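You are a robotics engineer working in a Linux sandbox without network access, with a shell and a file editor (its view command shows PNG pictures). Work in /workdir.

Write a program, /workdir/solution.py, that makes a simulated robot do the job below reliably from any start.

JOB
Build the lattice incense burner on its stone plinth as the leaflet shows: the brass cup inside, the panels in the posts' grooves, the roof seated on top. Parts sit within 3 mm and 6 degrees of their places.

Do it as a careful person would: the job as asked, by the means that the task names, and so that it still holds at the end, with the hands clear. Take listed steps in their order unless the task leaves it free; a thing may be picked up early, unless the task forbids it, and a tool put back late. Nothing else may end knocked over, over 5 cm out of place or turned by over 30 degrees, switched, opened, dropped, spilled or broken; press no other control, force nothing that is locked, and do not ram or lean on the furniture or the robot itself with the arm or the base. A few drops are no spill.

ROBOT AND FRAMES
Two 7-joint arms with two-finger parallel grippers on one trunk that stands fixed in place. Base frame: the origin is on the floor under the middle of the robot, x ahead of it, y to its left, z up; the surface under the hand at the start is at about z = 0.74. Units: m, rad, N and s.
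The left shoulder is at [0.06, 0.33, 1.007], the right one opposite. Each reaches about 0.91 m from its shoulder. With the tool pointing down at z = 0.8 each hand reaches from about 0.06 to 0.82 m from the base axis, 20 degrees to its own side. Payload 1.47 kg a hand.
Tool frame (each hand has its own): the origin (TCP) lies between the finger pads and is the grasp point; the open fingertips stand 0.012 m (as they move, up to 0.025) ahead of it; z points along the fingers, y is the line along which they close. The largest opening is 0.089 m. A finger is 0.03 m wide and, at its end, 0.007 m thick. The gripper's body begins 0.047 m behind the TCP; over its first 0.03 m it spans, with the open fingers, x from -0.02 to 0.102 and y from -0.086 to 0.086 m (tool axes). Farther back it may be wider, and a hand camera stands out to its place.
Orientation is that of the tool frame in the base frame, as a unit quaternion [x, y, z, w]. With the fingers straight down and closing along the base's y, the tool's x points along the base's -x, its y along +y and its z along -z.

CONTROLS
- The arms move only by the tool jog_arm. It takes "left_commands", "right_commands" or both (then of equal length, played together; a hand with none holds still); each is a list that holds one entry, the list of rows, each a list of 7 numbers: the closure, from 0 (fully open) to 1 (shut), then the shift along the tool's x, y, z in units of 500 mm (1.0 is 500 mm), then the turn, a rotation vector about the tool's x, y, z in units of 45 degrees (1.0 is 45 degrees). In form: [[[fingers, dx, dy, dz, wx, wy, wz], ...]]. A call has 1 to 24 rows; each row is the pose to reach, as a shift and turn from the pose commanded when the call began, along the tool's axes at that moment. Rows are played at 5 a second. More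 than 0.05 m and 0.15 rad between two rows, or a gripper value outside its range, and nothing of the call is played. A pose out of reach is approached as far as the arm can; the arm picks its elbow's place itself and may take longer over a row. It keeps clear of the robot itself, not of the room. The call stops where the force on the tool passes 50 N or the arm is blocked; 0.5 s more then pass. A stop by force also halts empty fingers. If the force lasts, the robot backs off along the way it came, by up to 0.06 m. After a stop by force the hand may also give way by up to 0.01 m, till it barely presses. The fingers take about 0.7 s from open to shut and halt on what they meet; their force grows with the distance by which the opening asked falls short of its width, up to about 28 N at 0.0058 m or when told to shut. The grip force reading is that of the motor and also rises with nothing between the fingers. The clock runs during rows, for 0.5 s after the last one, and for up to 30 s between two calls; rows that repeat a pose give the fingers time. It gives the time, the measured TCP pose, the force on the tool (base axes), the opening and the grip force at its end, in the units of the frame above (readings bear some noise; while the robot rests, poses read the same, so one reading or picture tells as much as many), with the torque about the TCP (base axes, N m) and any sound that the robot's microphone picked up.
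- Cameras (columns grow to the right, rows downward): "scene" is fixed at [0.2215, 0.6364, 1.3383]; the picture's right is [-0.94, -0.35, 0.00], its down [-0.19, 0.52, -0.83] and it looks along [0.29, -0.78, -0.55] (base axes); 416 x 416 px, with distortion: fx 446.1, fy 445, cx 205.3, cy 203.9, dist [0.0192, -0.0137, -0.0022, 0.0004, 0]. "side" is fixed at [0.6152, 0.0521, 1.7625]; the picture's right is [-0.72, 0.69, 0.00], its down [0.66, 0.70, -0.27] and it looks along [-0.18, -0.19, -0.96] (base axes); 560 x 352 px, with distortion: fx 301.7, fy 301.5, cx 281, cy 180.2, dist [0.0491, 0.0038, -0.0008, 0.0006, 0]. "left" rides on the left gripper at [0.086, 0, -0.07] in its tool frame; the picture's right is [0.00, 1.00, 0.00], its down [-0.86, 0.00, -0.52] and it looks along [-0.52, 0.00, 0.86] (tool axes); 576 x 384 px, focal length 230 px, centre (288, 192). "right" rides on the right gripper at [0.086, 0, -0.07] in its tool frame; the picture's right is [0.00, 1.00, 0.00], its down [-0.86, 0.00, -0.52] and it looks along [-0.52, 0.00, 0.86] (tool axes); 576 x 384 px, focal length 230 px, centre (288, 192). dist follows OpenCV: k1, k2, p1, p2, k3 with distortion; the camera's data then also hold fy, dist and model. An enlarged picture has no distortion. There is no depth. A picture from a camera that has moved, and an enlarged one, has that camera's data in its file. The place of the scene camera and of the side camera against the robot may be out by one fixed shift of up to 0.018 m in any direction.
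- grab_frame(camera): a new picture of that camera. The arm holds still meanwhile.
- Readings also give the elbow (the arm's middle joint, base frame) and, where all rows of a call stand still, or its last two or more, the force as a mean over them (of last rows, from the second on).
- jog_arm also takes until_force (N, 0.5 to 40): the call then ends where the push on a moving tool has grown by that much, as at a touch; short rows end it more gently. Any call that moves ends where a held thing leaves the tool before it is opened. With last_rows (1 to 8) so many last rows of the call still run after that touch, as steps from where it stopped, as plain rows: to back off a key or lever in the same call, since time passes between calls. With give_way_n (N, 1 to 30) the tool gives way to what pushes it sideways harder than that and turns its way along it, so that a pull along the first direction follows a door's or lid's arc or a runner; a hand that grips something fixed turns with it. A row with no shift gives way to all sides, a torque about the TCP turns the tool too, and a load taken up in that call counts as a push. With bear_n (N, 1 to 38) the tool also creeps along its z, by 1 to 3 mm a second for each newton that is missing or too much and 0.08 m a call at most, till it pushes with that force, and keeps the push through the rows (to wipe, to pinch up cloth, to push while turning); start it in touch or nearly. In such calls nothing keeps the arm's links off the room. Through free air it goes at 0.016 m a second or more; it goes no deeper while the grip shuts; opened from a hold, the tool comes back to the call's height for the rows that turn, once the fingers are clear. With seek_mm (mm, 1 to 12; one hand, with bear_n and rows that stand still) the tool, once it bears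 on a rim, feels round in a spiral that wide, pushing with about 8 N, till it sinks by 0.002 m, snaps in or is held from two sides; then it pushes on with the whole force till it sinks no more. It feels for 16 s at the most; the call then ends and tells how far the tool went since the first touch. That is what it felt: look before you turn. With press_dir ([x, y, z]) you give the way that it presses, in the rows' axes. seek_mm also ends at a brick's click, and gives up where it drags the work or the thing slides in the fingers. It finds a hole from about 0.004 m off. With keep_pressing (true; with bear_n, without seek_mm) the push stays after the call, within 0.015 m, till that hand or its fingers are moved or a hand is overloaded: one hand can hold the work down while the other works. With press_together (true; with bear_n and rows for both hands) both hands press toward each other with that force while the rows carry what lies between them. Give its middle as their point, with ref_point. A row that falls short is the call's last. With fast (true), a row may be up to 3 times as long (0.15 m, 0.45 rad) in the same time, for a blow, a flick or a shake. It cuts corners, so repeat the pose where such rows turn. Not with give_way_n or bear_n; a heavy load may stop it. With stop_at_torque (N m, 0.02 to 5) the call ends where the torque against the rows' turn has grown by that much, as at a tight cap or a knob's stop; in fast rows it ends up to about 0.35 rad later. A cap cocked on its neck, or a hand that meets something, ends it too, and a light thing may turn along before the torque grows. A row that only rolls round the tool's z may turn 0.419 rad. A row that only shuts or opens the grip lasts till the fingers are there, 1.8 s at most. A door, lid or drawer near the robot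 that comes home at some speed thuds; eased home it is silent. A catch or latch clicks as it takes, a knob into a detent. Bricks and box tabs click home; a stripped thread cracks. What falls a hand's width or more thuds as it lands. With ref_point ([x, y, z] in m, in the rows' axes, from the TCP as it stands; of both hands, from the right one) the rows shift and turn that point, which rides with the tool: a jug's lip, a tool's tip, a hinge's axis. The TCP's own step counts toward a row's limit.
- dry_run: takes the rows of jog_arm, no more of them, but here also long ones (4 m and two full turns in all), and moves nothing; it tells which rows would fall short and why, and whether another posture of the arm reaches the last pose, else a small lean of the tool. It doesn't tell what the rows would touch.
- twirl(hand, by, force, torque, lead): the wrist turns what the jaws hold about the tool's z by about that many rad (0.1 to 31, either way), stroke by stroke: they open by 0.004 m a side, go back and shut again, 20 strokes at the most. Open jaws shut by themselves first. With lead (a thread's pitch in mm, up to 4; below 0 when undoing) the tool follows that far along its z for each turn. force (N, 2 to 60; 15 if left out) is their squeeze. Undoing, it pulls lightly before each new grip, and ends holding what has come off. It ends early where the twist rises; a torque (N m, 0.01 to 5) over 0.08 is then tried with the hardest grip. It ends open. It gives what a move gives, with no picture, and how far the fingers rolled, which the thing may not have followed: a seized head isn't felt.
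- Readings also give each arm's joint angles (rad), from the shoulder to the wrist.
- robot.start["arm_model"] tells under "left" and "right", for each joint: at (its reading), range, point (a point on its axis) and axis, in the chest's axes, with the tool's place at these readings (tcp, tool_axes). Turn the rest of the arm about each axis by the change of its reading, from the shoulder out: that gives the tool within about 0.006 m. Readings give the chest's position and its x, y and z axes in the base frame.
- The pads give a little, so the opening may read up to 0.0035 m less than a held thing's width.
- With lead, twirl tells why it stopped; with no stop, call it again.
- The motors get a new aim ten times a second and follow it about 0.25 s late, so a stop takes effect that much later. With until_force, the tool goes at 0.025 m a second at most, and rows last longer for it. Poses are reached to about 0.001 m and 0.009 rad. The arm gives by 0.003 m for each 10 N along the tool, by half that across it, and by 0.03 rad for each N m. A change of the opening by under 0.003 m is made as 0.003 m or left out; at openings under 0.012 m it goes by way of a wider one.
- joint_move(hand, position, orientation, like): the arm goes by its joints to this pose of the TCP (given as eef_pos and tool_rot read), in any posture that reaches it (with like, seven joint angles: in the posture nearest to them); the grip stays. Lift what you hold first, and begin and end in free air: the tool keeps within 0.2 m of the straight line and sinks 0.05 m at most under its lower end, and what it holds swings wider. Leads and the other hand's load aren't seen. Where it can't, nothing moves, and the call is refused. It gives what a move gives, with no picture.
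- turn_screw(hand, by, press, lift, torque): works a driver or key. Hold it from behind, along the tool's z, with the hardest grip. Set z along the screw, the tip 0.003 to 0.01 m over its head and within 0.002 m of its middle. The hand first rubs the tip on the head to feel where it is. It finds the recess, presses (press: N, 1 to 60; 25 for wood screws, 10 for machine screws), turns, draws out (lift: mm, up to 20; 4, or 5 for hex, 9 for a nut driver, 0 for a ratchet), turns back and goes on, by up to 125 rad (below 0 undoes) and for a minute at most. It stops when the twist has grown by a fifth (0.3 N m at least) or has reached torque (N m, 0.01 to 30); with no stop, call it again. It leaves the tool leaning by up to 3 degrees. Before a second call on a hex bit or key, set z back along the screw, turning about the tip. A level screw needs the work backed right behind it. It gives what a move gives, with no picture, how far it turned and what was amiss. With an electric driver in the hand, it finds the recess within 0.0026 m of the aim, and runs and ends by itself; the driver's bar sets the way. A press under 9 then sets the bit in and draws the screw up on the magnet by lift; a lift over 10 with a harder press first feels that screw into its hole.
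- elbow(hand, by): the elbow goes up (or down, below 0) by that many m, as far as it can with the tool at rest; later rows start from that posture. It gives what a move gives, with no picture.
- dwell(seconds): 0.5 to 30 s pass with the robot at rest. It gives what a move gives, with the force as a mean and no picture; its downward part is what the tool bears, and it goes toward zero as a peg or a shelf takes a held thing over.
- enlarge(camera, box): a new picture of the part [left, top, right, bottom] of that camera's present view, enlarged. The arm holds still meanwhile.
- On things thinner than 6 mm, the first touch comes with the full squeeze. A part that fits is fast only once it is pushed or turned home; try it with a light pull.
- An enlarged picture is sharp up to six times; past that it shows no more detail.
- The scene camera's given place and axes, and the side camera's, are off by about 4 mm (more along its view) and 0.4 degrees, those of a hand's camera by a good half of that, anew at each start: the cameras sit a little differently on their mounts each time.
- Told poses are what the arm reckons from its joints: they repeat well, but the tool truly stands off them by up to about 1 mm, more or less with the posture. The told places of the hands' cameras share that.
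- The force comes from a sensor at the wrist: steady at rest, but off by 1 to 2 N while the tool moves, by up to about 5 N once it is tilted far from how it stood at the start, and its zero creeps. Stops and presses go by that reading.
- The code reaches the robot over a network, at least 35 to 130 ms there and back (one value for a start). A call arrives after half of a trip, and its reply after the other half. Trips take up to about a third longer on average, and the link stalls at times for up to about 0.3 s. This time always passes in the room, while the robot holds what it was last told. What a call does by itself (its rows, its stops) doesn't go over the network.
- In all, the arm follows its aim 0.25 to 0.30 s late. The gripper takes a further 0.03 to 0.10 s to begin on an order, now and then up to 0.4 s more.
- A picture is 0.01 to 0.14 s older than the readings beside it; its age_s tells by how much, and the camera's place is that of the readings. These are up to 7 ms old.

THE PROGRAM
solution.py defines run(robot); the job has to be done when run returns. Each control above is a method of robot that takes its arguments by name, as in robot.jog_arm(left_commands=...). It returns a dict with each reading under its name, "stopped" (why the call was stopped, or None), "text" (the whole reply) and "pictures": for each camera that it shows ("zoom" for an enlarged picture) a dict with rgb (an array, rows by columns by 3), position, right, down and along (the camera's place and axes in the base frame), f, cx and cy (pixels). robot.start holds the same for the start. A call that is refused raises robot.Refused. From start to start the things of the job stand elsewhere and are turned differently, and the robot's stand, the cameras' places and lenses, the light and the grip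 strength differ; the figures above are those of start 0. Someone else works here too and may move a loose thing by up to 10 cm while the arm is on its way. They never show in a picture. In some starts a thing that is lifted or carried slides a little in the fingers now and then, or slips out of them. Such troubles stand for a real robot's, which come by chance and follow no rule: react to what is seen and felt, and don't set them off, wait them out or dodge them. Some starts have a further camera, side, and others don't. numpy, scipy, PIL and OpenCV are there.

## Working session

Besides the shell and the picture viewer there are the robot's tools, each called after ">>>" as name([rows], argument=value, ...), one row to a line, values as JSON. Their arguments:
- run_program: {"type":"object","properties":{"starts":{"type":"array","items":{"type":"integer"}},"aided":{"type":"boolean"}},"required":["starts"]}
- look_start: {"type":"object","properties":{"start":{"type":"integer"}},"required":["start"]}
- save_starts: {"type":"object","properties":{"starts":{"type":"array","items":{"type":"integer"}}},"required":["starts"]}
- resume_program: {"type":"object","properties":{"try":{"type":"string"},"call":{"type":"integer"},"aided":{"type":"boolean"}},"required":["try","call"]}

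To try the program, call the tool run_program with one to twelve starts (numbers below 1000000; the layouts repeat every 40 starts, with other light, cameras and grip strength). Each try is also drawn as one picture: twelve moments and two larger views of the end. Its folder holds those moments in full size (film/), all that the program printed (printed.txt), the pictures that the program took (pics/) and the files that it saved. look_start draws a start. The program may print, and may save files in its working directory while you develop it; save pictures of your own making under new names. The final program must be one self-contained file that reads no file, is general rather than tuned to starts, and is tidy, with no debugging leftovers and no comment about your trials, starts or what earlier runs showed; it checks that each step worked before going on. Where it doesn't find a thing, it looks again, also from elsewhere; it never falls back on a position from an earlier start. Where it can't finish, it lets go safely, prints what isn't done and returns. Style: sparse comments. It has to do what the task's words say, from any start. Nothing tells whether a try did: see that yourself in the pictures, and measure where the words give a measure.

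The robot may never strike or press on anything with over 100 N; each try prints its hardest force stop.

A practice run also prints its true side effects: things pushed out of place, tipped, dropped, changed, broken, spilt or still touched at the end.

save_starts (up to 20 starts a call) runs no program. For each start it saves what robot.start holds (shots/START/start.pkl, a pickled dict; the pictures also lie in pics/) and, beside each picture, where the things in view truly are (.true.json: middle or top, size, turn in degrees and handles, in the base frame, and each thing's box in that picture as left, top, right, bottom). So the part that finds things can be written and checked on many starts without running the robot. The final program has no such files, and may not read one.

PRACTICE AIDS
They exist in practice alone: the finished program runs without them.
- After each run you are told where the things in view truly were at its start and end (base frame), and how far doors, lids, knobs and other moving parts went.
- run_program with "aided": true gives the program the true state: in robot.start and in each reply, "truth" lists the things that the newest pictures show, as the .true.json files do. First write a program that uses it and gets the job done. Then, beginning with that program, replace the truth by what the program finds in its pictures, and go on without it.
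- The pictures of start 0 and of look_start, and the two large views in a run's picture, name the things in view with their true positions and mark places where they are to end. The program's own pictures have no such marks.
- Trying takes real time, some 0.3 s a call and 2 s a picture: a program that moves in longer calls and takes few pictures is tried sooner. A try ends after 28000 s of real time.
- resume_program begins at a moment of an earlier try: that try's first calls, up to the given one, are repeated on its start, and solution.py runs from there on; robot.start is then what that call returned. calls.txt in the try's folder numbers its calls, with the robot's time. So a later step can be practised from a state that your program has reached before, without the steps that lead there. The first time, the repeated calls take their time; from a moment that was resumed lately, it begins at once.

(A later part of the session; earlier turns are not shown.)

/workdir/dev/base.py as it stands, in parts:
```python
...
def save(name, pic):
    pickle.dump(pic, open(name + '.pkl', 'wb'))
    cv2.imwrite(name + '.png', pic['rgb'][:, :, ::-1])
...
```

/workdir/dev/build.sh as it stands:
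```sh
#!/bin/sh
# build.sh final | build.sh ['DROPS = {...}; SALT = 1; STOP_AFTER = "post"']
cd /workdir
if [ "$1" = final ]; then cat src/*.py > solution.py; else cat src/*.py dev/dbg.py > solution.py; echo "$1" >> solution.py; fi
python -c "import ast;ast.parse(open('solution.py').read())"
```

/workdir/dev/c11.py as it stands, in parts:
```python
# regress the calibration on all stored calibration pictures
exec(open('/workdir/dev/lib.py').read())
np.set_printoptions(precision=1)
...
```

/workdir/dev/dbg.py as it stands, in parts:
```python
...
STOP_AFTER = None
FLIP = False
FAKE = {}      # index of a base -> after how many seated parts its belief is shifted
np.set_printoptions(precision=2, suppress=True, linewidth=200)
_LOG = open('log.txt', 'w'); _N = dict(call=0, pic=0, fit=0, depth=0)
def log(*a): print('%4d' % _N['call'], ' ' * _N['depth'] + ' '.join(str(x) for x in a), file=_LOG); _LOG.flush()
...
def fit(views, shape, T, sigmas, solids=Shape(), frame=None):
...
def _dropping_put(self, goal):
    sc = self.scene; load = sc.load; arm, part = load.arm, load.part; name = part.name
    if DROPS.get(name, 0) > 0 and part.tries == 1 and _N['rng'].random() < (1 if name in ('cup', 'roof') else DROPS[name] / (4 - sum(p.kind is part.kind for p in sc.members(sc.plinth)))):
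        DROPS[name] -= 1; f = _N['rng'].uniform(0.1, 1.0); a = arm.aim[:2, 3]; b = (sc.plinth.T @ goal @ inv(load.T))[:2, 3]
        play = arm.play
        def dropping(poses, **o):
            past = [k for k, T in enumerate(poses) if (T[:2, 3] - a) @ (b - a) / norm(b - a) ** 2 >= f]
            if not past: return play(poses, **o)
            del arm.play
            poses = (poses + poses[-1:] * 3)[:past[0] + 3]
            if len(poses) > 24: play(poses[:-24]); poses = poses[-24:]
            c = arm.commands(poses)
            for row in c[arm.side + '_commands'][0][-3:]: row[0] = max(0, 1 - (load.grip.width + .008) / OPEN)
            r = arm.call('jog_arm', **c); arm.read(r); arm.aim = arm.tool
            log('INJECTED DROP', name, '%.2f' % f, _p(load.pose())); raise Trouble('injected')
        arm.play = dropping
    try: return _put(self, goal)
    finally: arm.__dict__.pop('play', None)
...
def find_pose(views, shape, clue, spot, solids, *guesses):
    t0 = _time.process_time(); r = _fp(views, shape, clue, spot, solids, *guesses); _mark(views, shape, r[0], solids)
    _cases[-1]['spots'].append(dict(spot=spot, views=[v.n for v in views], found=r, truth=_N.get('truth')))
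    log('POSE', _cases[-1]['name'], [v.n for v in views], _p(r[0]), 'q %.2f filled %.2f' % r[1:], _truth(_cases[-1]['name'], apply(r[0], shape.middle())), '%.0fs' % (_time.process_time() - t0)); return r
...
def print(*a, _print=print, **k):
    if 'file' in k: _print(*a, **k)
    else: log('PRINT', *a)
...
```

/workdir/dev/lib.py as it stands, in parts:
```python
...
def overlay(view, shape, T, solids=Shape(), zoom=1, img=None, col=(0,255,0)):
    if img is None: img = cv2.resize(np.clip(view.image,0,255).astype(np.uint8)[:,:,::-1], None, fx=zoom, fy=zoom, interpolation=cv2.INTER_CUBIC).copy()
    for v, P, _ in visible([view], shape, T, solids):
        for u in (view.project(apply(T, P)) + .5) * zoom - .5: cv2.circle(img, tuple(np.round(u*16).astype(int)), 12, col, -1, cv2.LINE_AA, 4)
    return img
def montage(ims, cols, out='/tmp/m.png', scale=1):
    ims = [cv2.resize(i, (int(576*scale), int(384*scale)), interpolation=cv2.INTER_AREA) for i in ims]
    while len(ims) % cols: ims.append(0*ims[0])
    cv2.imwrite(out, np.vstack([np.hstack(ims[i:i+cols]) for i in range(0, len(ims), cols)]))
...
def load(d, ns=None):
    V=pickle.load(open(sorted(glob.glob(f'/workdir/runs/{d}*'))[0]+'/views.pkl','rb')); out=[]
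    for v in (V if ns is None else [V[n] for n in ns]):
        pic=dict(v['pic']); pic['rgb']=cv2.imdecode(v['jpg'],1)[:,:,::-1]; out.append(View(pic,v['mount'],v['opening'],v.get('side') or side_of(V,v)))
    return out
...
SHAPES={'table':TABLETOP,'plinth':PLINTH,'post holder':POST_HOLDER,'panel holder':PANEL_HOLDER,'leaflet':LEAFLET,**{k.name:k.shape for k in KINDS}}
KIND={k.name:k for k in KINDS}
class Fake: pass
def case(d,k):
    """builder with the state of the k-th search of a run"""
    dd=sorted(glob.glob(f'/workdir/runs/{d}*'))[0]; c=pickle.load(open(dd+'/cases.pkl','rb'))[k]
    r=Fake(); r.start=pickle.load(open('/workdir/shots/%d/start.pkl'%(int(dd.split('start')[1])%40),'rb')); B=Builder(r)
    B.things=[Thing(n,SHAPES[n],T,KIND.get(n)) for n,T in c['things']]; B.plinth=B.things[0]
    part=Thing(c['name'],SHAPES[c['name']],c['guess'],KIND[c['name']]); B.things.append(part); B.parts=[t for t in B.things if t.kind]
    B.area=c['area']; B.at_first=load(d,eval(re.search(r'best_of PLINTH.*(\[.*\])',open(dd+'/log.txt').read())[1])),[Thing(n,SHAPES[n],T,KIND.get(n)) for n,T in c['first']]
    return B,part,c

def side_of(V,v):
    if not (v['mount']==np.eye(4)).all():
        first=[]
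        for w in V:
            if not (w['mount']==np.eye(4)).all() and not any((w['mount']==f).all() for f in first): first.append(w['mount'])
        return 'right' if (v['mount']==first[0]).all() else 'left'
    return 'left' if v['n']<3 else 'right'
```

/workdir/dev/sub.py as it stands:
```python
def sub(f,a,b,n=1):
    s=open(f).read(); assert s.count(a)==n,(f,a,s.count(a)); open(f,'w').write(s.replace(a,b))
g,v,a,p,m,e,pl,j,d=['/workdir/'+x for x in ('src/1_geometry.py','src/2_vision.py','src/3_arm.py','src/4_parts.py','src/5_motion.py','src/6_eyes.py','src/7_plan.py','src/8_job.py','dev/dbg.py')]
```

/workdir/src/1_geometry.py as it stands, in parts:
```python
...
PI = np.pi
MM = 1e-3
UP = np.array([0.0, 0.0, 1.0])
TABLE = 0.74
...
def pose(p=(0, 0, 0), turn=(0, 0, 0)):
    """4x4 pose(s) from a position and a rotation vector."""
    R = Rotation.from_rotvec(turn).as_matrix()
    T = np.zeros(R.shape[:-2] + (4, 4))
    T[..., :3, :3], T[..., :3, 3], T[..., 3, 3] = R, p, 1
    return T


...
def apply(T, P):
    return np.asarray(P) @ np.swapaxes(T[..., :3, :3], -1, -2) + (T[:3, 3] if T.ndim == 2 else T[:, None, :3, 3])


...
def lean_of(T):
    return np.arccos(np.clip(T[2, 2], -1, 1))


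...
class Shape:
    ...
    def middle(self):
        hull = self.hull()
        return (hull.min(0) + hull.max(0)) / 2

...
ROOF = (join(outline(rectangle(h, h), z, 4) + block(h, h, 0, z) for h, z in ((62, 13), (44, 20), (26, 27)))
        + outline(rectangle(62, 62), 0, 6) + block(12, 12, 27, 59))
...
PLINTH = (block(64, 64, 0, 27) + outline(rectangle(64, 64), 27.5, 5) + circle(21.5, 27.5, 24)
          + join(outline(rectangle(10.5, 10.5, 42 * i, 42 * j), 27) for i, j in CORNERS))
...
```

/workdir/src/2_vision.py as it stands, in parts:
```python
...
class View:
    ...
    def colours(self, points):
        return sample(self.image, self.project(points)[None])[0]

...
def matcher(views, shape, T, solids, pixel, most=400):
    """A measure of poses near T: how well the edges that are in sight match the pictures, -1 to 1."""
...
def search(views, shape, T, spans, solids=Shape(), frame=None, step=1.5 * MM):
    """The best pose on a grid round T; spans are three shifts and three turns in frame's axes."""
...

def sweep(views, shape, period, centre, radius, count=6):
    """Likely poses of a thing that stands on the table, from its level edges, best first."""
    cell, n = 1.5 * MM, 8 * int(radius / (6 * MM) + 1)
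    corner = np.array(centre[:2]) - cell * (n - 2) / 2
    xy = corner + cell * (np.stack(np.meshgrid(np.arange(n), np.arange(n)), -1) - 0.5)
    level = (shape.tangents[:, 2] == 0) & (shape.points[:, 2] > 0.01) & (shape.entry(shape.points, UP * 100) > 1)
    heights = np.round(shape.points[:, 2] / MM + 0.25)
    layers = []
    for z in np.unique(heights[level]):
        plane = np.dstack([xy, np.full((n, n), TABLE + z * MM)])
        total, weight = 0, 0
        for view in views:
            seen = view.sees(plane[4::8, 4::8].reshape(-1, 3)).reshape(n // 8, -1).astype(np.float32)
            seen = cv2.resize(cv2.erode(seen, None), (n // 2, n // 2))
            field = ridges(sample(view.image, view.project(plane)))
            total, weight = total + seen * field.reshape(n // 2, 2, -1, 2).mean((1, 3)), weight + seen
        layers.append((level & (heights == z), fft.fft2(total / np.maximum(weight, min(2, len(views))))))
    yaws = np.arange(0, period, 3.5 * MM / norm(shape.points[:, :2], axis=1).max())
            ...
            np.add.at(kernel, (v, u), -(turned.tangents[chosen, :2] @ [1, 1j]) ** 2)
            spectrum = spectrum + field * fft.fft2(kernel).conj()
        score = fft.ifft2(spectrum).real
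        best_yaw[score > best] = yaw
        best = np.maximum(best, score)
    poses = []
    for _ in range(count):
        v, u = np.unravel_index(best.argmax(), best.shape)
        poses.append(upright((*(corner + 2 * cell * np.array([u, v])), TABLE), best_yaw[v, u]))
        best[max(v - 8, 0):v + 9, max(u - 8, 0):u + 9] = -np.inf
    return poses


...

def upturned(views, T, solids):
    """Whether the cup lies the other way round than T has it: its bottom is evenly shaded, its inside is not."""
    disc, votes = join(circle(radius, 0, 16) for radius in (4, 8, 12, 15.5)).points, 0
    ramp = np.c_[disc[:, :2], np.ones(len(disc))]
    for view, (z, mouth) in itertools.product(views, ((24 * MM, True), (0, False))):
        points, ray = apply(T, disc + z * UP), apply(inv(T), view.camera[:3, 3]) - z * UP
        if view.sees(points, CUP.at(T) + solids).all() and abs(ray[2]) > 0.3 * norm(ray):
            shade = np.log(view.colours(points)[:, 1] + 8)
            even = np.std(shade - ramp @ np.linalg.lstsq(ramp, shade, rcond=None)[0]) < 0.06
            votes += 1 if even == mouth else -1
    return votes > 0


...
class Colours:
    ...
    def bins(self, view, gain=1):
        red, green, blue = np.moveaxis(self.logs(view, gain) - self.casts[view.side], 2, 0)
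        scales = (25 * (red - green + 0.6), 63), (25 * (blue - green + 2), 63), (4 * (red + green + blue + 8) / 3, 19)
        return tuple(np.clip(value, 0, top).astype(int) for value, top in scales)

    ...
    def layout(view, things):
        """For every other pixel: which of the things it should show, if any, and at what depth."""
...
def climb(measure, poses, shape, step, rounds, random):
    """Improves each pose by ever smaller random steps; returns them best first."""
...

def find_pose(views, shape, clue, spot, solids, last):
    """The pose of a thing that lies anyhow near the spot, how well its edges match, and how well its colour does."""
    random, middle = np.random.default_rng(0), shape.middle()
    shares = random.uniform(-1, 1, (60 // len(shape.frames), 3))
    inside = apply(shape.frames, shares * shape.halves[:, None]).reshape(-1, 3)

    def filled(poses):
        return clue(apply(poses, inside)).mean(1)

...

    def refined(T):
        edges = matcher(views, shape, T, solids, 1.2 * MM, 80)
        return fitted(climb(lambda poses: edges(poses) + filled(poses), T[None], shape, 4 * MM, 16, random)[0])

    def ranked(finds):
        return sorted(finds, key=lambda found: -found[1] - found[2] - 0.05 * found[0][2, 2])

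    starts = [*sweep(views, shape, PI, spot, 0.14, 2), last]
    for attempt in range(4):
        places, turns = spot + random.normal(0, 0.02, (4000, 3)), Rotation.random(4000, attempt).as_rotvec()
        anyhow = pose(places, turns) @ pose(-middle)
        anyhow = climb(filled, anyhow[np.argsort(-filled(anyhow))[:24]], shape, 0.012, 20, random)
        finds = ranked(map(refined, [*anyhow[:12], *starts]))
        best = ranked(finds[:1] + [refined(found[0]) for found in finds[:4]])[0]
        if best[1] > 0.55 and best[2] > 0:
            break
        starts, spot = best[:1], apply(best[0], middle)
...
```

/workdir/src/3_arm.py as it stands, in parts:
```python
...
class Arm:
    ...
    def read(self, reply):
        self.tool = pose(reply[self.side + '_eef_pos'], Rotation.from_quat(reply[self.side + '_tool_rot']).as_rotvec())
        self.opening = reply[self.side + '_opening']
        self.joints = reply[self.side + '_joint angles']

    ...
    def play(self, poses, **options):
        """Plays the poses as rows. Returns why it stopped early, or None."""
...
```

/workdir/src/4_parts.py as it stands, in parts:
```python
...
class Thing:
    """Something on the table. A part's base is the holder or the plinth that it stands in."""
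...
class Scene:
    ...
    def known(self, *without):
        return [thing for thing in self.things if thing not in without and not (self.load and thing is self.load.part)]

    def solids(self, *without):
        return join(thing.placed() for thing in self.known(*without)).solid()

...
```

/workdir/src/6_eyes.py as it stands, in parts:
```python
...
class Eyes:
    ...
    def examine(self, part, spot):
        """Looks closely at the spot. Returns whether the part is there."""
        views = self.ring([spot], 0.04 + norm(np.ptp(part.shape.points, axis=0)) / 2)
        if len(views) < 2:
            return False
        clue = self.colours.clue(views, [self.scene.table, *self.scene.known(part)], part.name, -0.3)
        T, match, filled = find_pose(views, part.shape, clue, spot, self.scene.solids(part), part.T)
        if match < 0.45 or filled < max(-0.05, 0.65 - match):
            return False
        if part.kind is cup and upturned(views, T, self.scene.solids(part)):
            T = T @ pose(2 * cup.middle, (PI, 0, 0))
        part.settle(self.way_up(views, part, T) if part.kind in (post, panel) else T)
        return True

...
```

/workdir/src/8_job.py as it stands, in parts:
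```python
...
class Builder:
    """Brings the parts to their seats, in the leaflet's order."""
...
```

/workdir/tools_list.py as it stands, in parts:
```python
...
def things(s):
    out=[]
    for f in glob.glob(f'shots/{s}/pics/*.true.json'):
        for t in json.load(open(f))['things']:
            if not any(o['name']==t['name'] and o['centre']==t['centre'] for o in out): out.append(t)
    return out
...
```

```bash
cd /workdir; python - <<'E'
exec(open('/workdir/dev/sub.py').read())
f='/workdir/dev/lib.py'; s=open(f).read(); i=s.index('def case'); k=s.index('def side_of')
s=s[:i]+'''def case(d,k):
    """builder with the state of the k-th search of a run"""
    dd=sorted(glob.glob(f'/workdir/runs/{d}*'))[0]; c=pickle.load(open(dd+'/cases.pkl','rb'))[k]
    r=Fake(); r.start=pickle.load(open('/workdir/shots/%d/start.pkl'%(int(dd.split('start')[1])%40),'rb')); B=Builder(r); S=B.scene
    S.things=[Thing(n,SHAPES[n],T,KIND.get(n)) for n,T in c['things']]; S.plinth=S.things[0]
    part=Thing(c['name'],SHAPES[c['name']],c['guess'],KIND[c['name']]); S.things.append(part); S.parts=[t for t in S.things if t.kind]
    S.area=c['area']; B.eyes.at_first=load(d,eval(re.search(r'best_of PLINTH.*(\\[.*\\])',open(dd+'/log.txt').read())[1])),[Thing(n,SHAPES[n],T,KIND.get(n)) for n,T in c['first']]
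    return B,part,c

'''+s[k:]
open(f,'w').write(s)
E
cat > dev/k4.py <<'E'
# re-run the finder on stored cases: k4.py kinds prefixes...
exec(open('/workdir/dev/lib.py').read())
from multiprocessing import Pool
import os
if os.environ.get('PATCH'): exec(open(os.environ['PATCH']).read())
def job(a):
    d,k=a; B,part,c=case(d,k); sp=c['spots'][0]; V=load(d,sp['views']); s=sp['spot']; S=B.scene
    clue=B.eyes.colours.clue(V,[S.table,*S.known(part)],part.name,-0.3); t0=time.process_time()
    T,q,f=find_pose(V,part.shape,clue,sp['spot'],S.solids(part),part.T)
    m=apply(T,part.kind.middle); t=min([t for t in sp['truth'] if part.name in t['name'] and 'holder' not in t['name']] or [dict(centre=np.nan,tilt=0)],key=lambda t:norm(t['centre']-m))
    acc=not(q < 0.45 or f < max(-0.05, 0.65 - q)); e=norm(m-t['centre'])*1e3
    return ('ok ' if acc and e<6 else 'WRONG' if acc else 'miss'),'%s %d %s spot err %.0f q %.2f f %.2f err %.1f lean %.0f true %d %.0fs'%(d,k,part.name,norm(s-t['centre'])*1e3,q,f,e,np.degrees(lean_of(T)),t['tilt'],time.process_time()-t0)
jobs=[]
for dd in sorted(sum((glob.glob(f'/workdir/runs/{a}*') for a in sys.argv[2:]),[])):
    seen=[]
    if not os.path.exists(dd+'/cases.pkl'): continue
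    for k,c in enumerate(pickle.load(open(dd+'/cases.pkl','rb'))):
        if c['spots'] and c['name'] in sys.argv[1] and len(c['spots'][0]['views'])>2 and not any(norm(c['spots'][0]['spot']-x)<.01 for x in seen): jobs.append((dd.split('/')[-1],k)); seen.append(c['spots'][0]['spot'])
with Pool(2) as p: R=p.map(job,jobs,1)
import collections
for v,l in R:
    if v!='ok ' or os.environ.get('ALL'): print(v,l)
print(collections.Counter(r[0] for r in R))
E
export OMP_NUM_THREADS=1 OPENBLAS_NUM_THREADS=1; time ALL=1 python dev/k4.py roof 02 03
```

```text
ok  022_start17 4 roof spot err 36 q 0.83 f 0.92 err 1.6 lean 142 true 142 4s
ok  022_start23 3 roof spot err 45 q 0.85 f 0.91 err 0.3 lean 142 true 142 4s
ok  022_start23 8 roof spot err 43 q 0.87 f 0.92 err 0.3 lean 142 true 142 3s
ok  023_start18 5 roof spot err 52 q 0.77 f 0.85 err 1.6 lean 10 true 10 4s
ok  023_start22 7 roof spot err 53 q 0.78 f 0.75 err 1.4 lean 0 true 0 4s
ok  023_start22 9 roof spot err 46 q 0.77 f 0.89 err 0.9 lean 0 true 0 3s
ok  023_start22 10 roof spot err 110 q 0.82 f 0.38 err 1.3 lean 1 true 0 4s
ok  023_start24 8 roof spot err 39 q 0.82 f 0.92 err 0.7 lean 142 true 142 4s
ok  023_start24 9 roof spot err 41 q 0.77 f 0.87 err 0.7 lean 0 true 0 4s
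ok  024_start35 0 roof spot err 49 q 0.75 f 0.86 err 0.8 lean 0 true 0 5s
ok  025_start25 16 roof spot err 36 q 0.81 f 0.92 err 1.4 lean 142 true 142 4s
ok  025_start25 17 roof spot err 46 q 0.75 f 0.89 err 0.7 lean 0 true 0 4s
ok  025_start25 18 roof spot err 54 q 0.79 f 0.89 err 1.2 lean 0 true 0 5s
ok  025_start27 19 roof spot err 45 q 0.69 f 0.87 err 1.2 lean 1 true 0 5s
ok  025_start3 16 roof spot err 70 q 0.75 f 0.88 err 1.6 lean 14 true 14 4s
ok  027_start50 23 roof spot err 51 q 0.74 f 0.89 err 0.7 lean 0 true 0 5s
ok  028_start48 14 roof spot err 52 q 0.83 f 0.96 err 1.4 lean 142 true 142 5s
ok  028_start48 15 roof spot err 72 q 0.72 f 0.92 err 1.7 lean 142 true 142 5s
ok  028_start48 16 roof spot err 23 q 0.77 f 0.94 err 1.2 lean 142 true 142 5s
ok  028_start48 17 roof spot err 41 q 0.73 f 0.88 err 1.9 lean 0 true 0 6s
ok  028_start50 8 roof spot err 49 q 0.74 f 0.85 err 0.9 lean 0 true 0 5s
ok  028_start55 8 roof spot err 54 q 0.74 f 0.78 err 1.2 lean 14 true 14 5s
ok  028_start57 10 roof spot err 60 q 0.76 f 0.74 err 2.0 lean 0 true 0 5s
ok  031_start58 6 roof spot err 58 q 0.73 f 0.88 err 0.9 lean 0 true 0 5s
miss 031_start59 6 roof spot err 70 q 0.42 f 0.69 err 15.0 lean 7 true 7 14s
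miss 031_start59 7 roof spot err 53 q 0.11 f 0.74 err 29.3 lean 54 true 7 15s
miss 031_start59 8 roof spot err 30 q 0.43 f 0.70 err 17.8 lean 5 true 7 18s
miss 031_start59 9 roof spot err 203 q 0.48 f -0.30 err 115.1 lean 22 true 7 16s
miss 031_start59 10 roof spot err 53 q 0.31 f 0.67 err 35.1 lean 151 true 7 19s
miss 031_start59 11 roof spot err 29 q 0.08 f 0.81 err 33.3 lean 44 true 7 20s
Counter({'ok ': 24, 'miss': 6})
real	2m35.198s
user	4m55.953s
sys	0m5.862s
```

```bash
cd /workdir; cat > /tmp/t1.py <<'E'
exec(open('/workdir/dev/lib.py').read())
B,part,c=case('031_start59',6); sp=c['spots'][0]; V=load('031_start59',sp['views']); S=B.scene
t=[t for t in sp['truth'] if 'roof' in t['name']][0]; print({k:v for k,v in t.items() if k not in('boxes',)})
clue=B.eyes.colours.clue(V,[S.table,*S.known(part)],part.name,-0.3); solids=S.solids(part); shape=ROOF; mid=shape.middle()
rng=np.random.default_rng(0); inside=apply(shape.frames,rng.uniform(-1,1,(15,3))*shape.halves[:,None]).reshape(-1,3)
filled=lambda P:clue(apply(P,inside)).mean(1)
best=[]
for a in np.arange(0,6.28,.5):
  for dz in (0,.005,-.005):
    T=pose(np.array(t['centre'])+dz*UP,.12*np.array([np.cos(a),np.sin(a),0]))@pose(-mid)
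    e=matcher(V,shape,T,solids,1.2*MM,80); T=climb(e,T[None],shape,4*MM,16,rng)[0]
    T,q=fit(V,shape,T,(2*MM,)*3+(.05,)*3,solids,T@pose(mid)); best.append((q,filled(T[None])[0],T))
best.sort(key=lambda b:-b[0])
for q,f,T in best[:5]: print('%.2f %.2f'%(q,f),(apply(T,mid)-t['centre'])*1e3,np.degrees(lean_of(T)))
T=best[0][2]; np.save('/tmp/Ttrue.npy',T)
ims=[overlay(v,shape,T,solids) for v in V]
# clue maps
for v in V[:3]:
    C=B.eyes.colours; bins,(owner,depth)=C.bins(v),C.layout(v,[S.table,*S.known(part)]); own=C.palettes['roof'][bins]
    known=np.max([C.palettes[th.name][bins]*ndimage.binary_dilation(owner==k,iterations=2) for k,th in enumerate([S.table,*S.known(part)])],axis=0)
    m=(own-known)/(own+known+2e-5); ims.append(cv2.applyColorMap(((m+1)*127).astype(np.uint8),cv2.COLORMAP_JET))
montage(ims,3,scale=.75)
E
python /tmp/t1.py
```

```text
{'name': 'stepped roof', 'centre': [0.671, 0.085, 0.879], 'size': [0.124, 0.124, 0.059], 'yaw': -180.0, 'tilt': 7, 'foot_top_z': [0.84, 0.919]}
0.74 0.58 [ 0.433  0.578 -1.601] 6.750722342784564
0.74 0.58 [ 0.428  0.575 -1.598] 6.749813911730948
0.74 0.58 [ 0.429  0.575 -1.597] 6.750642159015143
0.74 0.58 [ 0.428  0.58  -1.597] 6.753324544901257
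0.74 0.58 [ 0.428  0.577 -1.598] 6.74908587290746
```

View /tmp/m.png

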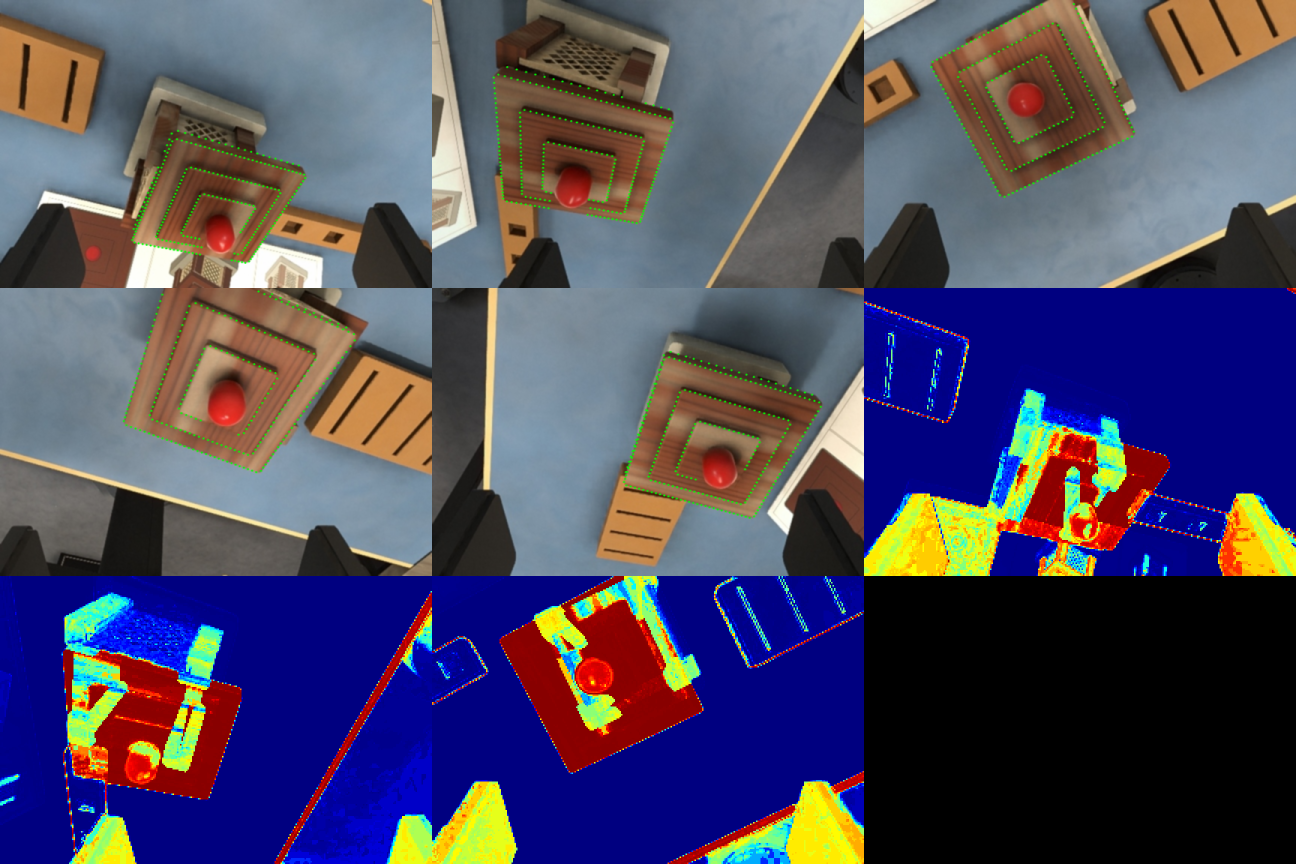

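```bash
cd /workdir; python - <<'E'
exec(open('/workdir/dev/sub.py').read())
sub(v,'''def sweep(views, shape, period, centre, radius, count=6):
    """Likely poses of a thing that stands on the table, from its level edges, best first."""''','''def sweep(views, shape, period, centre, radius, count=6, floor=TABLE):
    """Likely poses of a thing that stands at the floor's height, from its level edges, best first."""''')
sub(v,"np.full((n, n), TABLE + z * MM)","np.full((n, n), floor + z * MM)")
sub(v,"np.array([u, v])), TABLE), best_yaw","np.array([u, v])), floor), best_yaw")
sub(v,"def find_pose(views, shape, clue, spot, solids, last):","def find_pose(views, shape, clue, spot, solids, starts):")
sub(v,"""    starts = [*sweep(views, shape, PI, spot, 0.14, 2), last]
""","")
sub(e,"""        T, match, filled = find_pose(views, part.shape, clue, spot, self.scene.solids(part), part.T)
""","""        T, match, filled = find_pose(views, part.shape, clue, spot, solids, [part.T, *standing])
""")
sub(e,"""        clue = self.colours.clue(views, [self.scene.table, *self.scene.known(part)], part.name, -0.3)
""","""        solids, rim = self.scene.solids(part), TABLE + part.kind.seats[0][2, 3] + part.kind.depth
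        standing = [T for floor in (TABLE, rim) for T in sweep(views, part.shape, PI, spot, 0.14, 2, floor)]
        clue = self.colours.clue(views, [self.scene.table, *self.scene.known(part)], part.name, -0.3)
""")
sub(e,"upturned(views, T, self.scene.solids(part))","upturned(views, T, solids)")
sub('/workdir/dev/k4.py',"S.solids(part),part.T)","S.solids(part),[part.T,*[T for floor in (TABLE,TABLE+part.kind.seats[0][2,3]+part.kind.depth) for T in sweep(V,part.shape,PI,s,.14,2,floor)]])")
E
export OMP_NUM_THREADS=1 OPENBLAS_NUM_THREADS=1; time ALL=1 python dev/k4.py roof 031
```

```text
ok  031_start58 6 roof spot err 58 q 0.73 f 0.88 err 0.9 lean 0 true 0 8s
ok  031_start59 6 roof spot err 70 q 0.74 f 0.63 err 1.8 lean 7 true 7 8s
ok  031_start59 7 roof spot err 53 q 0.73 f 0.67 err 1.7 lean 7 true 7 8s
ok  031_start59 8 roof spot err 30 q 0.72 f 0.68 err 2.2 lean 7 true 7 8s
miss 031_start59 9 roof spot err 203 q 0.19 f 0.11 err 59.2 lean 92 true 7 20s
ok  031_start59 10 roof spot err 53 q 0.73 f 0.68 err 1.7 lean 7 true 7 7s
ok  031_start59 11 roof spot err 29 q 0.72 f 0.69 err 1.9 lean 7 true 7 8s
Counter({'ok ': 6, 'miss': 1})
real	0m54.508s
user	1m37.700s
sys	0m2.435s
```

```bash
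cd /workdir; awk '$1>=230 && $1<=256' runs/031_start59/log.txt | cut -c1-250; grep -h "fell short" runs/02[5-9]*/log.txt runs/030*/log.txt | wc -l;  grep -l "fell short" runs/02[5-9]*/log.txt runs/030*/log.txt
```

```text
 230   POSE post [68, 69, 70, 71, 72] (482.1 423.8 748.2|-90.1 89.7) q 0.72 filled 0.93 truth minus believed [-1.06 -0.74  1.56] yaw -90 tilt 90 5s
 230   WAY post [0.44 0.18] (584.1 423.7 748.7|37.5 90.3) truth minus believed [-1.06 -0.74  1.56] yaw -90 tilt 90
 230 > install [-0.6 -0.2  0.2  2.3  0.1  1.   2. ] [-0.6 -0.1 -0.1  1.9  0.2  1.1 -0.7]
 230 > move_aside [-0.6 -0.2  0.2  2.3  0.1  1.   2. ] [-0.6 -0.1 -0.1  1.9  0.2  1.1 -0.7]
 231  > take left post (584.1 423.7 750.0|37.5 90.0) tilt 0.87 slope -0.00 twist -0.21 stretch 0.260 cost 0.5 -> (532.6 343.8 740.0|150.0 0.0) tilt -0.70
 235   fit locate POST pic [73] q 0.75 (584.2 423.6 750.2|4.6 90.2) d [ 0.13  0.01  0.1   0.22 -2.73 -1.23]
 235   fit locate POST pic [73] q 0.55 (584.4 423.6 750.1|-90.2 90.1) d [ 0.38  0.03  0.03  0.37 -1.22 -2.51]
 235   fit locate POST pic [73] q 0.56 (584.5 423.6 750.1|-159.8 90.1) d [ 0.41  0.03  0.03  0.39 -1.06 -2.72]
 235   fit locate POST pic [73] q 0.76 (584.2 423.6 750.2|89.8 90.2) d [ 0.16  0.04  0.09  0.45 -3.04 -2.54]
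 235   LOCATE post truth minus believed [-1.19 -0.75 -0.1 ] yaw -90 tilt 90 (584.2 423.6 750.2|4.6 90.2)
 237   move left {'until_force': 6} to (512.3 423.8 770.6|-0.1 130.0) err [-0.45  0.11 -0.65] 1 mrad open 31.6  
 238   fit locate POST pic [74] q 0.89 (583.7 423.5 750.5|2.2 90.3) d [-0.5  -0.04  0.19 -0.05 -1.63 -1.5 ]
 238   LOCATE post truth minus believed [-0.7  -0.71 -0.28] yaw -90 tilt 90 (583.7 423.5 750.5|2.2 90.3)
 243  move left {} to (550.7 333.4 852.7|-30.0 139.8) err [-7.44 18.04  1.04] 326 mrad open 20.1 [-3.  -1.2  2.8  0.7 -3.  -1.7  2.6] 
 243  ! TROUBLE the left arm fell short
 243 > let_go [-3.  -1.2  2.8  0.7 -3.  -1.7  2.6] [-0.6 -0.1 -0.1  1.9  0.2  1.1 -0.7]
 245  move left {} to (543.3 351.4 910.9|-24.2 157.6) err [ -1.5    0.2  -46.81] 2 mrad open 20.1 [-3.  -1.2  2.8  0.7 -3.  -1.7  2.6] 
 246  > set_down [-3.  -1.2  2.8  0.7 -3.  -1.7  2.6] [-0.6 -0.1 -0.1  1.9  0.2  1.1 -0.7]
 248   move left {'until_force': 4} to (541.8 351.6 811.9|-24.2 157.5) err [ 0.2 -0.9  5.9] 0 mrad open 20.1  stopped in row 3 (left hand): TOUCH
 248   > release [-2.9 -1.3  2.3  0.8 -2.6 -1.6  2.4] [-0.6 -0.1 -0.1  1.9  0.2  1.1 -0.7]
 250    move left {} to (561.2 342.0 868.6|-24.2 157.5) err [-13.01   5.45 -31.  ] 11 mrad open 31.9 [-3.  -1.2  2.9  0.6 -3.1 -1.7  2.7] 
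 250    ! TROUBLE the left arm fell short
 250   ! TROUBLE the left arm fell short
 250  ! TROUBLE the left arm fell short
 250 > let_go [-3.  -1.2  2.9  0.6 -3.1 -1.7  2.7] [-0.6 -0.1 -0.1  1.9  0.2  1.1 -0.7]
 250 > seek [-3.  -1.2  2.9  0.6 -3.1 -1.7  2.7] [-0.6 -0.1 -0.1  1.9  0.2  1.1 -0.7]
 250  > park [-3.  -1.2  2.9  0.6 -3.1 -1.7  2.7] [-0.6 -0.1 -0.1  1.9  0.2  1.1 -0.7]
 251   move left {} to (548.2 347.5 1000.0|-24.2 158.1) err [  -1.2    0.7 -151.3] 8 mrad open 31.9 [-3.  -1.2  2.9  0.7 -3.1 -1.7  2.7] 
 252   move left {'until_force': 8} to (548.2 347.5 1000.0|-24.2 168.5) err [ 0.4 -0.2  0.6] 5 mrad open 31.9  
 253   JOINT_MOVE left [-1.02 -0.09  0.32  1.89  0.24  1.11 -0.78]
 253  > park [-1.  -0.1  0.3  1.9  0.2  1.1 -0.8] [-0.6 -0.1 -0.1  1.9  0.2  1.1 -0.7]
 256   JOINT_MOVE right [-0.87 -0.09  0.18  1.89  0.23  1.11 -0.76]
29
runs/025_start27/log.txt
runs/026_start45/log.txt
runs/027_start48/log.txt
runs/027_start50/log.txt
runs/027_start53/log.txt
```

```bash
cd /workdir; python - <<'E'
exec(open('/workdir/dev/sub.py').read())
sub(d,"FLIP = False\n","FLIP = False\nLATE = 0.1\n")
sub(d,"and part.tries == 1 and _N","and (part.tries == 1 or name in ('cup', 'roof')) and _N")
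sub(d,"uniform(0.1, 1.0)","uniform(LATE, 1.0)")
sub(d,"""        play = arm.play
""","""        play = arm.play
        if norm(b - a) < 0.06: f = -9
""")
sub(d,"""            if not past: return play(poses, **o)
""","""            if not past or o: return play(poses, **o)
""")
E
dev/build.sh 'DROPS.update(roof=5); SALT=3; LATE=0.6'
```

```text
(no output)
```

>>> run_program(starts=[60,61,62,63], aided=true)

```text
start 60: the program ran to its end; ended at 1420 s after 894 calls; force stops 0; side effects: none; picture: runs/032_start60/film.png
truly, at the start (base frame, m): brass ash cup middle [0.612, -0.302, 0.752], turned -59.0 degrees; grooved post middle [0.726, 0.377, 0.797], turned -89.0 degrees; grooved post middle [0.727, 0.312, 0.797], turned 1.0 degrees; grooved post middle [0.727, 0.247, 0.797], turned -89.0 degrees; grooved post middle [0.728, 0.182, 0.797], turned -179.0 degrees; lattice panel middle [0.641, -0.084, 0.787], turned -3.0 degrees; lattice panel middle [0.639, -0.127, 0.787], turned -3.0 degrees; lattice panel middle [0.637, -0.171, 0.787], turned -3.0 degrees; lattice panel middle [0.635, -0.215, 0.787], turned -3.0 degrees; stepped roof middle [0.597, 0.341, 0.769], turned -107.0 degrees; black thumb nut middle [0.56, 0.66, 0.752], turned -90.0 degrees; brass collar middle [0.56, 0.75, 0.744], turned -90.0 degrees; swivel cover middle [0.65, 0.68, 0.746], turned -87.0 degrees; dark tier middle [0.75, 0.68, 0.751], turned -93.0 degrees; bottom tier middle [0.7, 0.88, 0.793], turned -90.0 degrees; carousel disc middle [0.677, -0.74, 0.765], turned -70.0 degrees
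truly, at the end (base frame, m): brass ash cup middle [0.691, 0.061, 0.774], turned -59.0 degrees; grooved post middle [0.648, 0.102, 0.801], turned -90.0 degrees; grooved post middle [0.732, 0.018, 0.801], turned 90.0 degrees; grooved post middle [0.648, 0.018, 0.801], turned 0.0 degrees; grooved post middle [0.732, 0.102, 0.801], turned -180.0 degrees; lattice panel middle [0.69, 0.102, 0.809], turned 0.0 degrees; lattice panel middle [0.733, 0.06, 0.809], turned -90.0 degrees; lattice panel middle [0.648, 0.061, 0.809], turned 90.0 degrees; lattice panel middle [0.691, 0.018, 0.809], turned 180.0 degrees; stepped roof middle [0.691, 0.06, 0.874], turned 0.0 degrees; black thumb nut middle [0.56, 0.66, 0.752], turned -90.0 degrees; brass collar middle [0.56, 0.75, 0.744], turned -90.0 degrees; swivel cover middle [0.65, 0.68, 0.746], turned -87.0 degrees; carousel disc middle [0.677, -0.74, 0.765], turned -70.0 degrees; dark tier middle [0.75, 0.68, 0.751], turned -93.0 degrees

start 61: the program ran to its end; ended at 2190 s after 1331 calls; force stops 0; side effects: ib roof was dropped, not set down; picture: runs/032_start61/film.png
truly, at the start (base frame, m): brass ash cup middle [0.561, -0.226, 0.752], turned 175.0 degrees; grooved post middle [0.702, 0.33, 0.797], turned -82.0 degrees; grooved post middle [0.711, 0.266, 0.797], turned 8.0 degrees; grooved post middle [0.72, 0.201, 0.797], turned -82.0 degrees; grooved post middle [0.729, 0.137, 0.797], turned -172.0 degrees; lattice panel middle [0.701, -0.125, 0.787], turned -1.0 degrees; lattice panel middle [0.7, -0.169, 0.787], turned -1.0 degrees; lattice panel middle [0.699, -0.213, 0.787], turned -1.0 degrees; lattice panel middle [0.699, -0.257, 0.787], turned -1.0 degrees; stepped roof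 middle [0.574, 0.257, 0.769], turned -29.0 degrees; black thumb nut middle [0.51, 0.61, 0.752], turned -90.0 degrees; brass collar middle [0.51, 0.7, 0.744], turned -90.0 degrees; swivel cover middle [0.6, 0.63, 0.746], turned -87.0 degrees; dark tier middle [0.7, 0.63, 0.751], turned -93.0 degrees; bottom tier middle [0.65, 0.83, 0.793], turned -90.0 degrees; panel holder middle [0.7, -0.191, 0.753], turned -91.0 degrees
truly, at the end (base frame, m): brass ash cup middle [0.641, 0.01, 0.774], turned -155.0 degrees; grooved post middle [0.598, 0.052, 0.801], turned -90.0 degrees; grooved post middle [0.682, -0.032, 0.801], turned 90.0 degrees; grooved post middle [0.598, -0.032, 0.801], turned 0.0 degrees; grooved post middle [0.682, 0.052, 0.801], turned -180.0 degrees; lattice panel middle [0.682, 0.011, 0.809], turned 90.0 degrees; lattice panel middle [0.64, 0.053, 0.809], turned 0.0 degrees; lattice panel middle [0.599, 0.01, 0.809], turned 90.0 degrees; lattice panel middle [0.64, -0.032, 0.809], turned 0.0 degrees; stepped roof middle [0.639, 0.209, 0.766], turned -80.0 degrees; black thumb nut middle [0.51, 0.61, 0.752], turned -90.0 degrees; swivel cover middle [0.6, 0.63, 0.746], turned -87.0 degrees; dark tier middle [0.7, 0.63, 0.751], turned -93.0 degrees; carousel disc middle [0.627, -0.79, 0.765], turned -70.0 degrees

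start 62: the program ran to its end; ended at 1498 s after 966 calls; force stops 0; side effects: ib roof was dropped, not set down; picture: runs/032_start62/film.png
truly, at the start (base frame, m): brass ash cup middle [0.527, -0.101, 0.752], turned -163.0 degrees; grooved post middle [0.701, 0.489, 0.797], turned -94.0 degrees; grooved post middle [0.697, 0.424, 0.797], turned -4.0 degrees; grooved post middle [0.692, 0.359, 0.797], turned -94.0 degrees; grooved post middle [0.687, 0.294, 0.797], turned 176.0 degrees; lattice panel middle [0.695, -0.06, 0.787], turned 1.0 degrees; lattice panel middle [0.696, -0.104, 0.787], turned 1.0 degrees; lattice panel middle [0.696, -0.148, 0.787], turned 1.0 degrees; lattice panel middle [0.697, -0.192, 0.787], turned 1.0 degrees; stepped roof middle [0.58, 0.394, 0.769], turned -178.0 degrees; black thumb nut middle [0.51, 0.71, 0.752], turned -90.0 degrees; brass collar middle [0.51, 0.8, 0.744], turned -90.0 degrees; swivel cover middle [0.6, 0.73, 0.746], turned -87.0 degrees; carousel disc middle [0.627, -0.69, 0.765], turned -70.0 degrees
truly, at the end (base frame, m): brass ash cup middle [0.64, 0.11, 0.774], turned -163.0 degrees; grooved post middle [0.682, 0.152, 0.801], turned 179.0 degrees; grooved post middle [0.598, 0.068, 0.801], turned 1.0 degrees; grooved post middle [0.598, 0.152, 0.801], turned -90.0 degrees; grooved post middle [0.682, 0.068, 0.801], turned 90.0 degrees; lattice panel middle [0.682, 0.111, 0.809], turned -90.0 degrees; lattice panel middle [0.64, 0.153, 0.809], turned 0.0 degrees; lattice panel middle [0.64, 0.069, 0.809], turned 0.0 degrees; lattice panel middle [0.597, 0.111, 0.809], turned 90.0 degrees; stepped roof middle [0.64, 0.111, 0.874], turned -180.0 degrees; black thumb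 nut middle [0.51, 0.71, 0.752], turned -90.0 degrees; carousel disc middle [0.627, -0.69, 0.765], turned -70.0 degrees; swivel cover middle [0.6, 0.73, 0.746], turned -87.0 degrees; brass collar middle [0.51, 0.8, 0.744], turned -90.0 degrees; dark tier middle [0.7, 0.73, 0.751], turned -93.0 degrees

start 63: the program ran to its end; ended at 1149 s after 733 calls; force stops 0; side effects: none; picture: runs/032_start63/film.png
truly, at the start (base frame, m): brass ash cup middle [0.648, -0.276, 0.752], turned -160.0 degrees; grooved post middle [0.573, 0.316, 0.797], turned -87.0 degrees; grooved post middle [0.577, 0.251, 0.797], turned 3.0 degrees; grooved post middle [0.58, 0.186, 0.797], turned -87.0 degrees; grooved post middle [0.584, 0.121, 0.797], turned -177.0 degrees; lattice panel middle [0.497, -0.181, 0.787], turned -9.0 degrees; lattice panel middle [0.49, -0.224, 0.787], turned -9.0 degrees; lattice panel middle [0.483, -0.268, 0.787], turned -9.0 degrees; lattice panel middle [0.477, -0.311, 0.787], turned -9.0 degrees; stepped roof middle [0.426, 0.147, 0.769], turned -71.0 degrees; stone plinth middle [0.54, -0.04, 0.754], turned -90.0 degrees; post holder middle [0.578, 0.218, 0.75], turned -87.0 degrees; panel holder middle [0.487, -0.246, 0.753], turned -99.0 degrees; leaflet middle [0.777, 0.001, 0.873], turned -94.0 degrees
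truly, at the end (base frame, m): brass ash cup middle [0.541, -0.039, 0.774], turned -130.0 degrees; grooved post middle [0.582, 0.002, 0.801], turned -178.0 degrees; grooved post middle [0.498, -0.082, 0.801], turned 0.0 degrees; grooved post middle [0.498, 0.002, 0.801], turned -90.0 degrees; grooved post middle [0.582, -0.081, 0.801], turned 91.0 degrees; lattice panel middle [0.582, -0.039, 0.809], turned 90.0 degrees; lattice panel middle [0.54, 0.002, 0.809], turned 0.0 degrees; lattice panel middle [0.498, -0.04, 0.809], turned 90.0 degrees; lattice panel middle [0.54, -0.082, 0.809], turned 1.0 degrees; stepped roof middle [0.539, -0.039, 0.875], turned -178.0 degrees; swivel cover middle [0.5, 0.58, 0.746], turned -87.0 degrees; black thumb nut middle [0.41, 0.56, 0.752], turned -90.0 degrees; brass collar middle [0.41, 0.65, 0.744], turned -90.0 degrees; dark tier middle [0.6, 0.58, 0.751], turned -93.0 degrees; bottom tier middle [0.55, 0.78, 0.793], turned -90.0 degrees; carousel disc middle [0.527, -0.84, 0.765], turned -70.0 degrees
```

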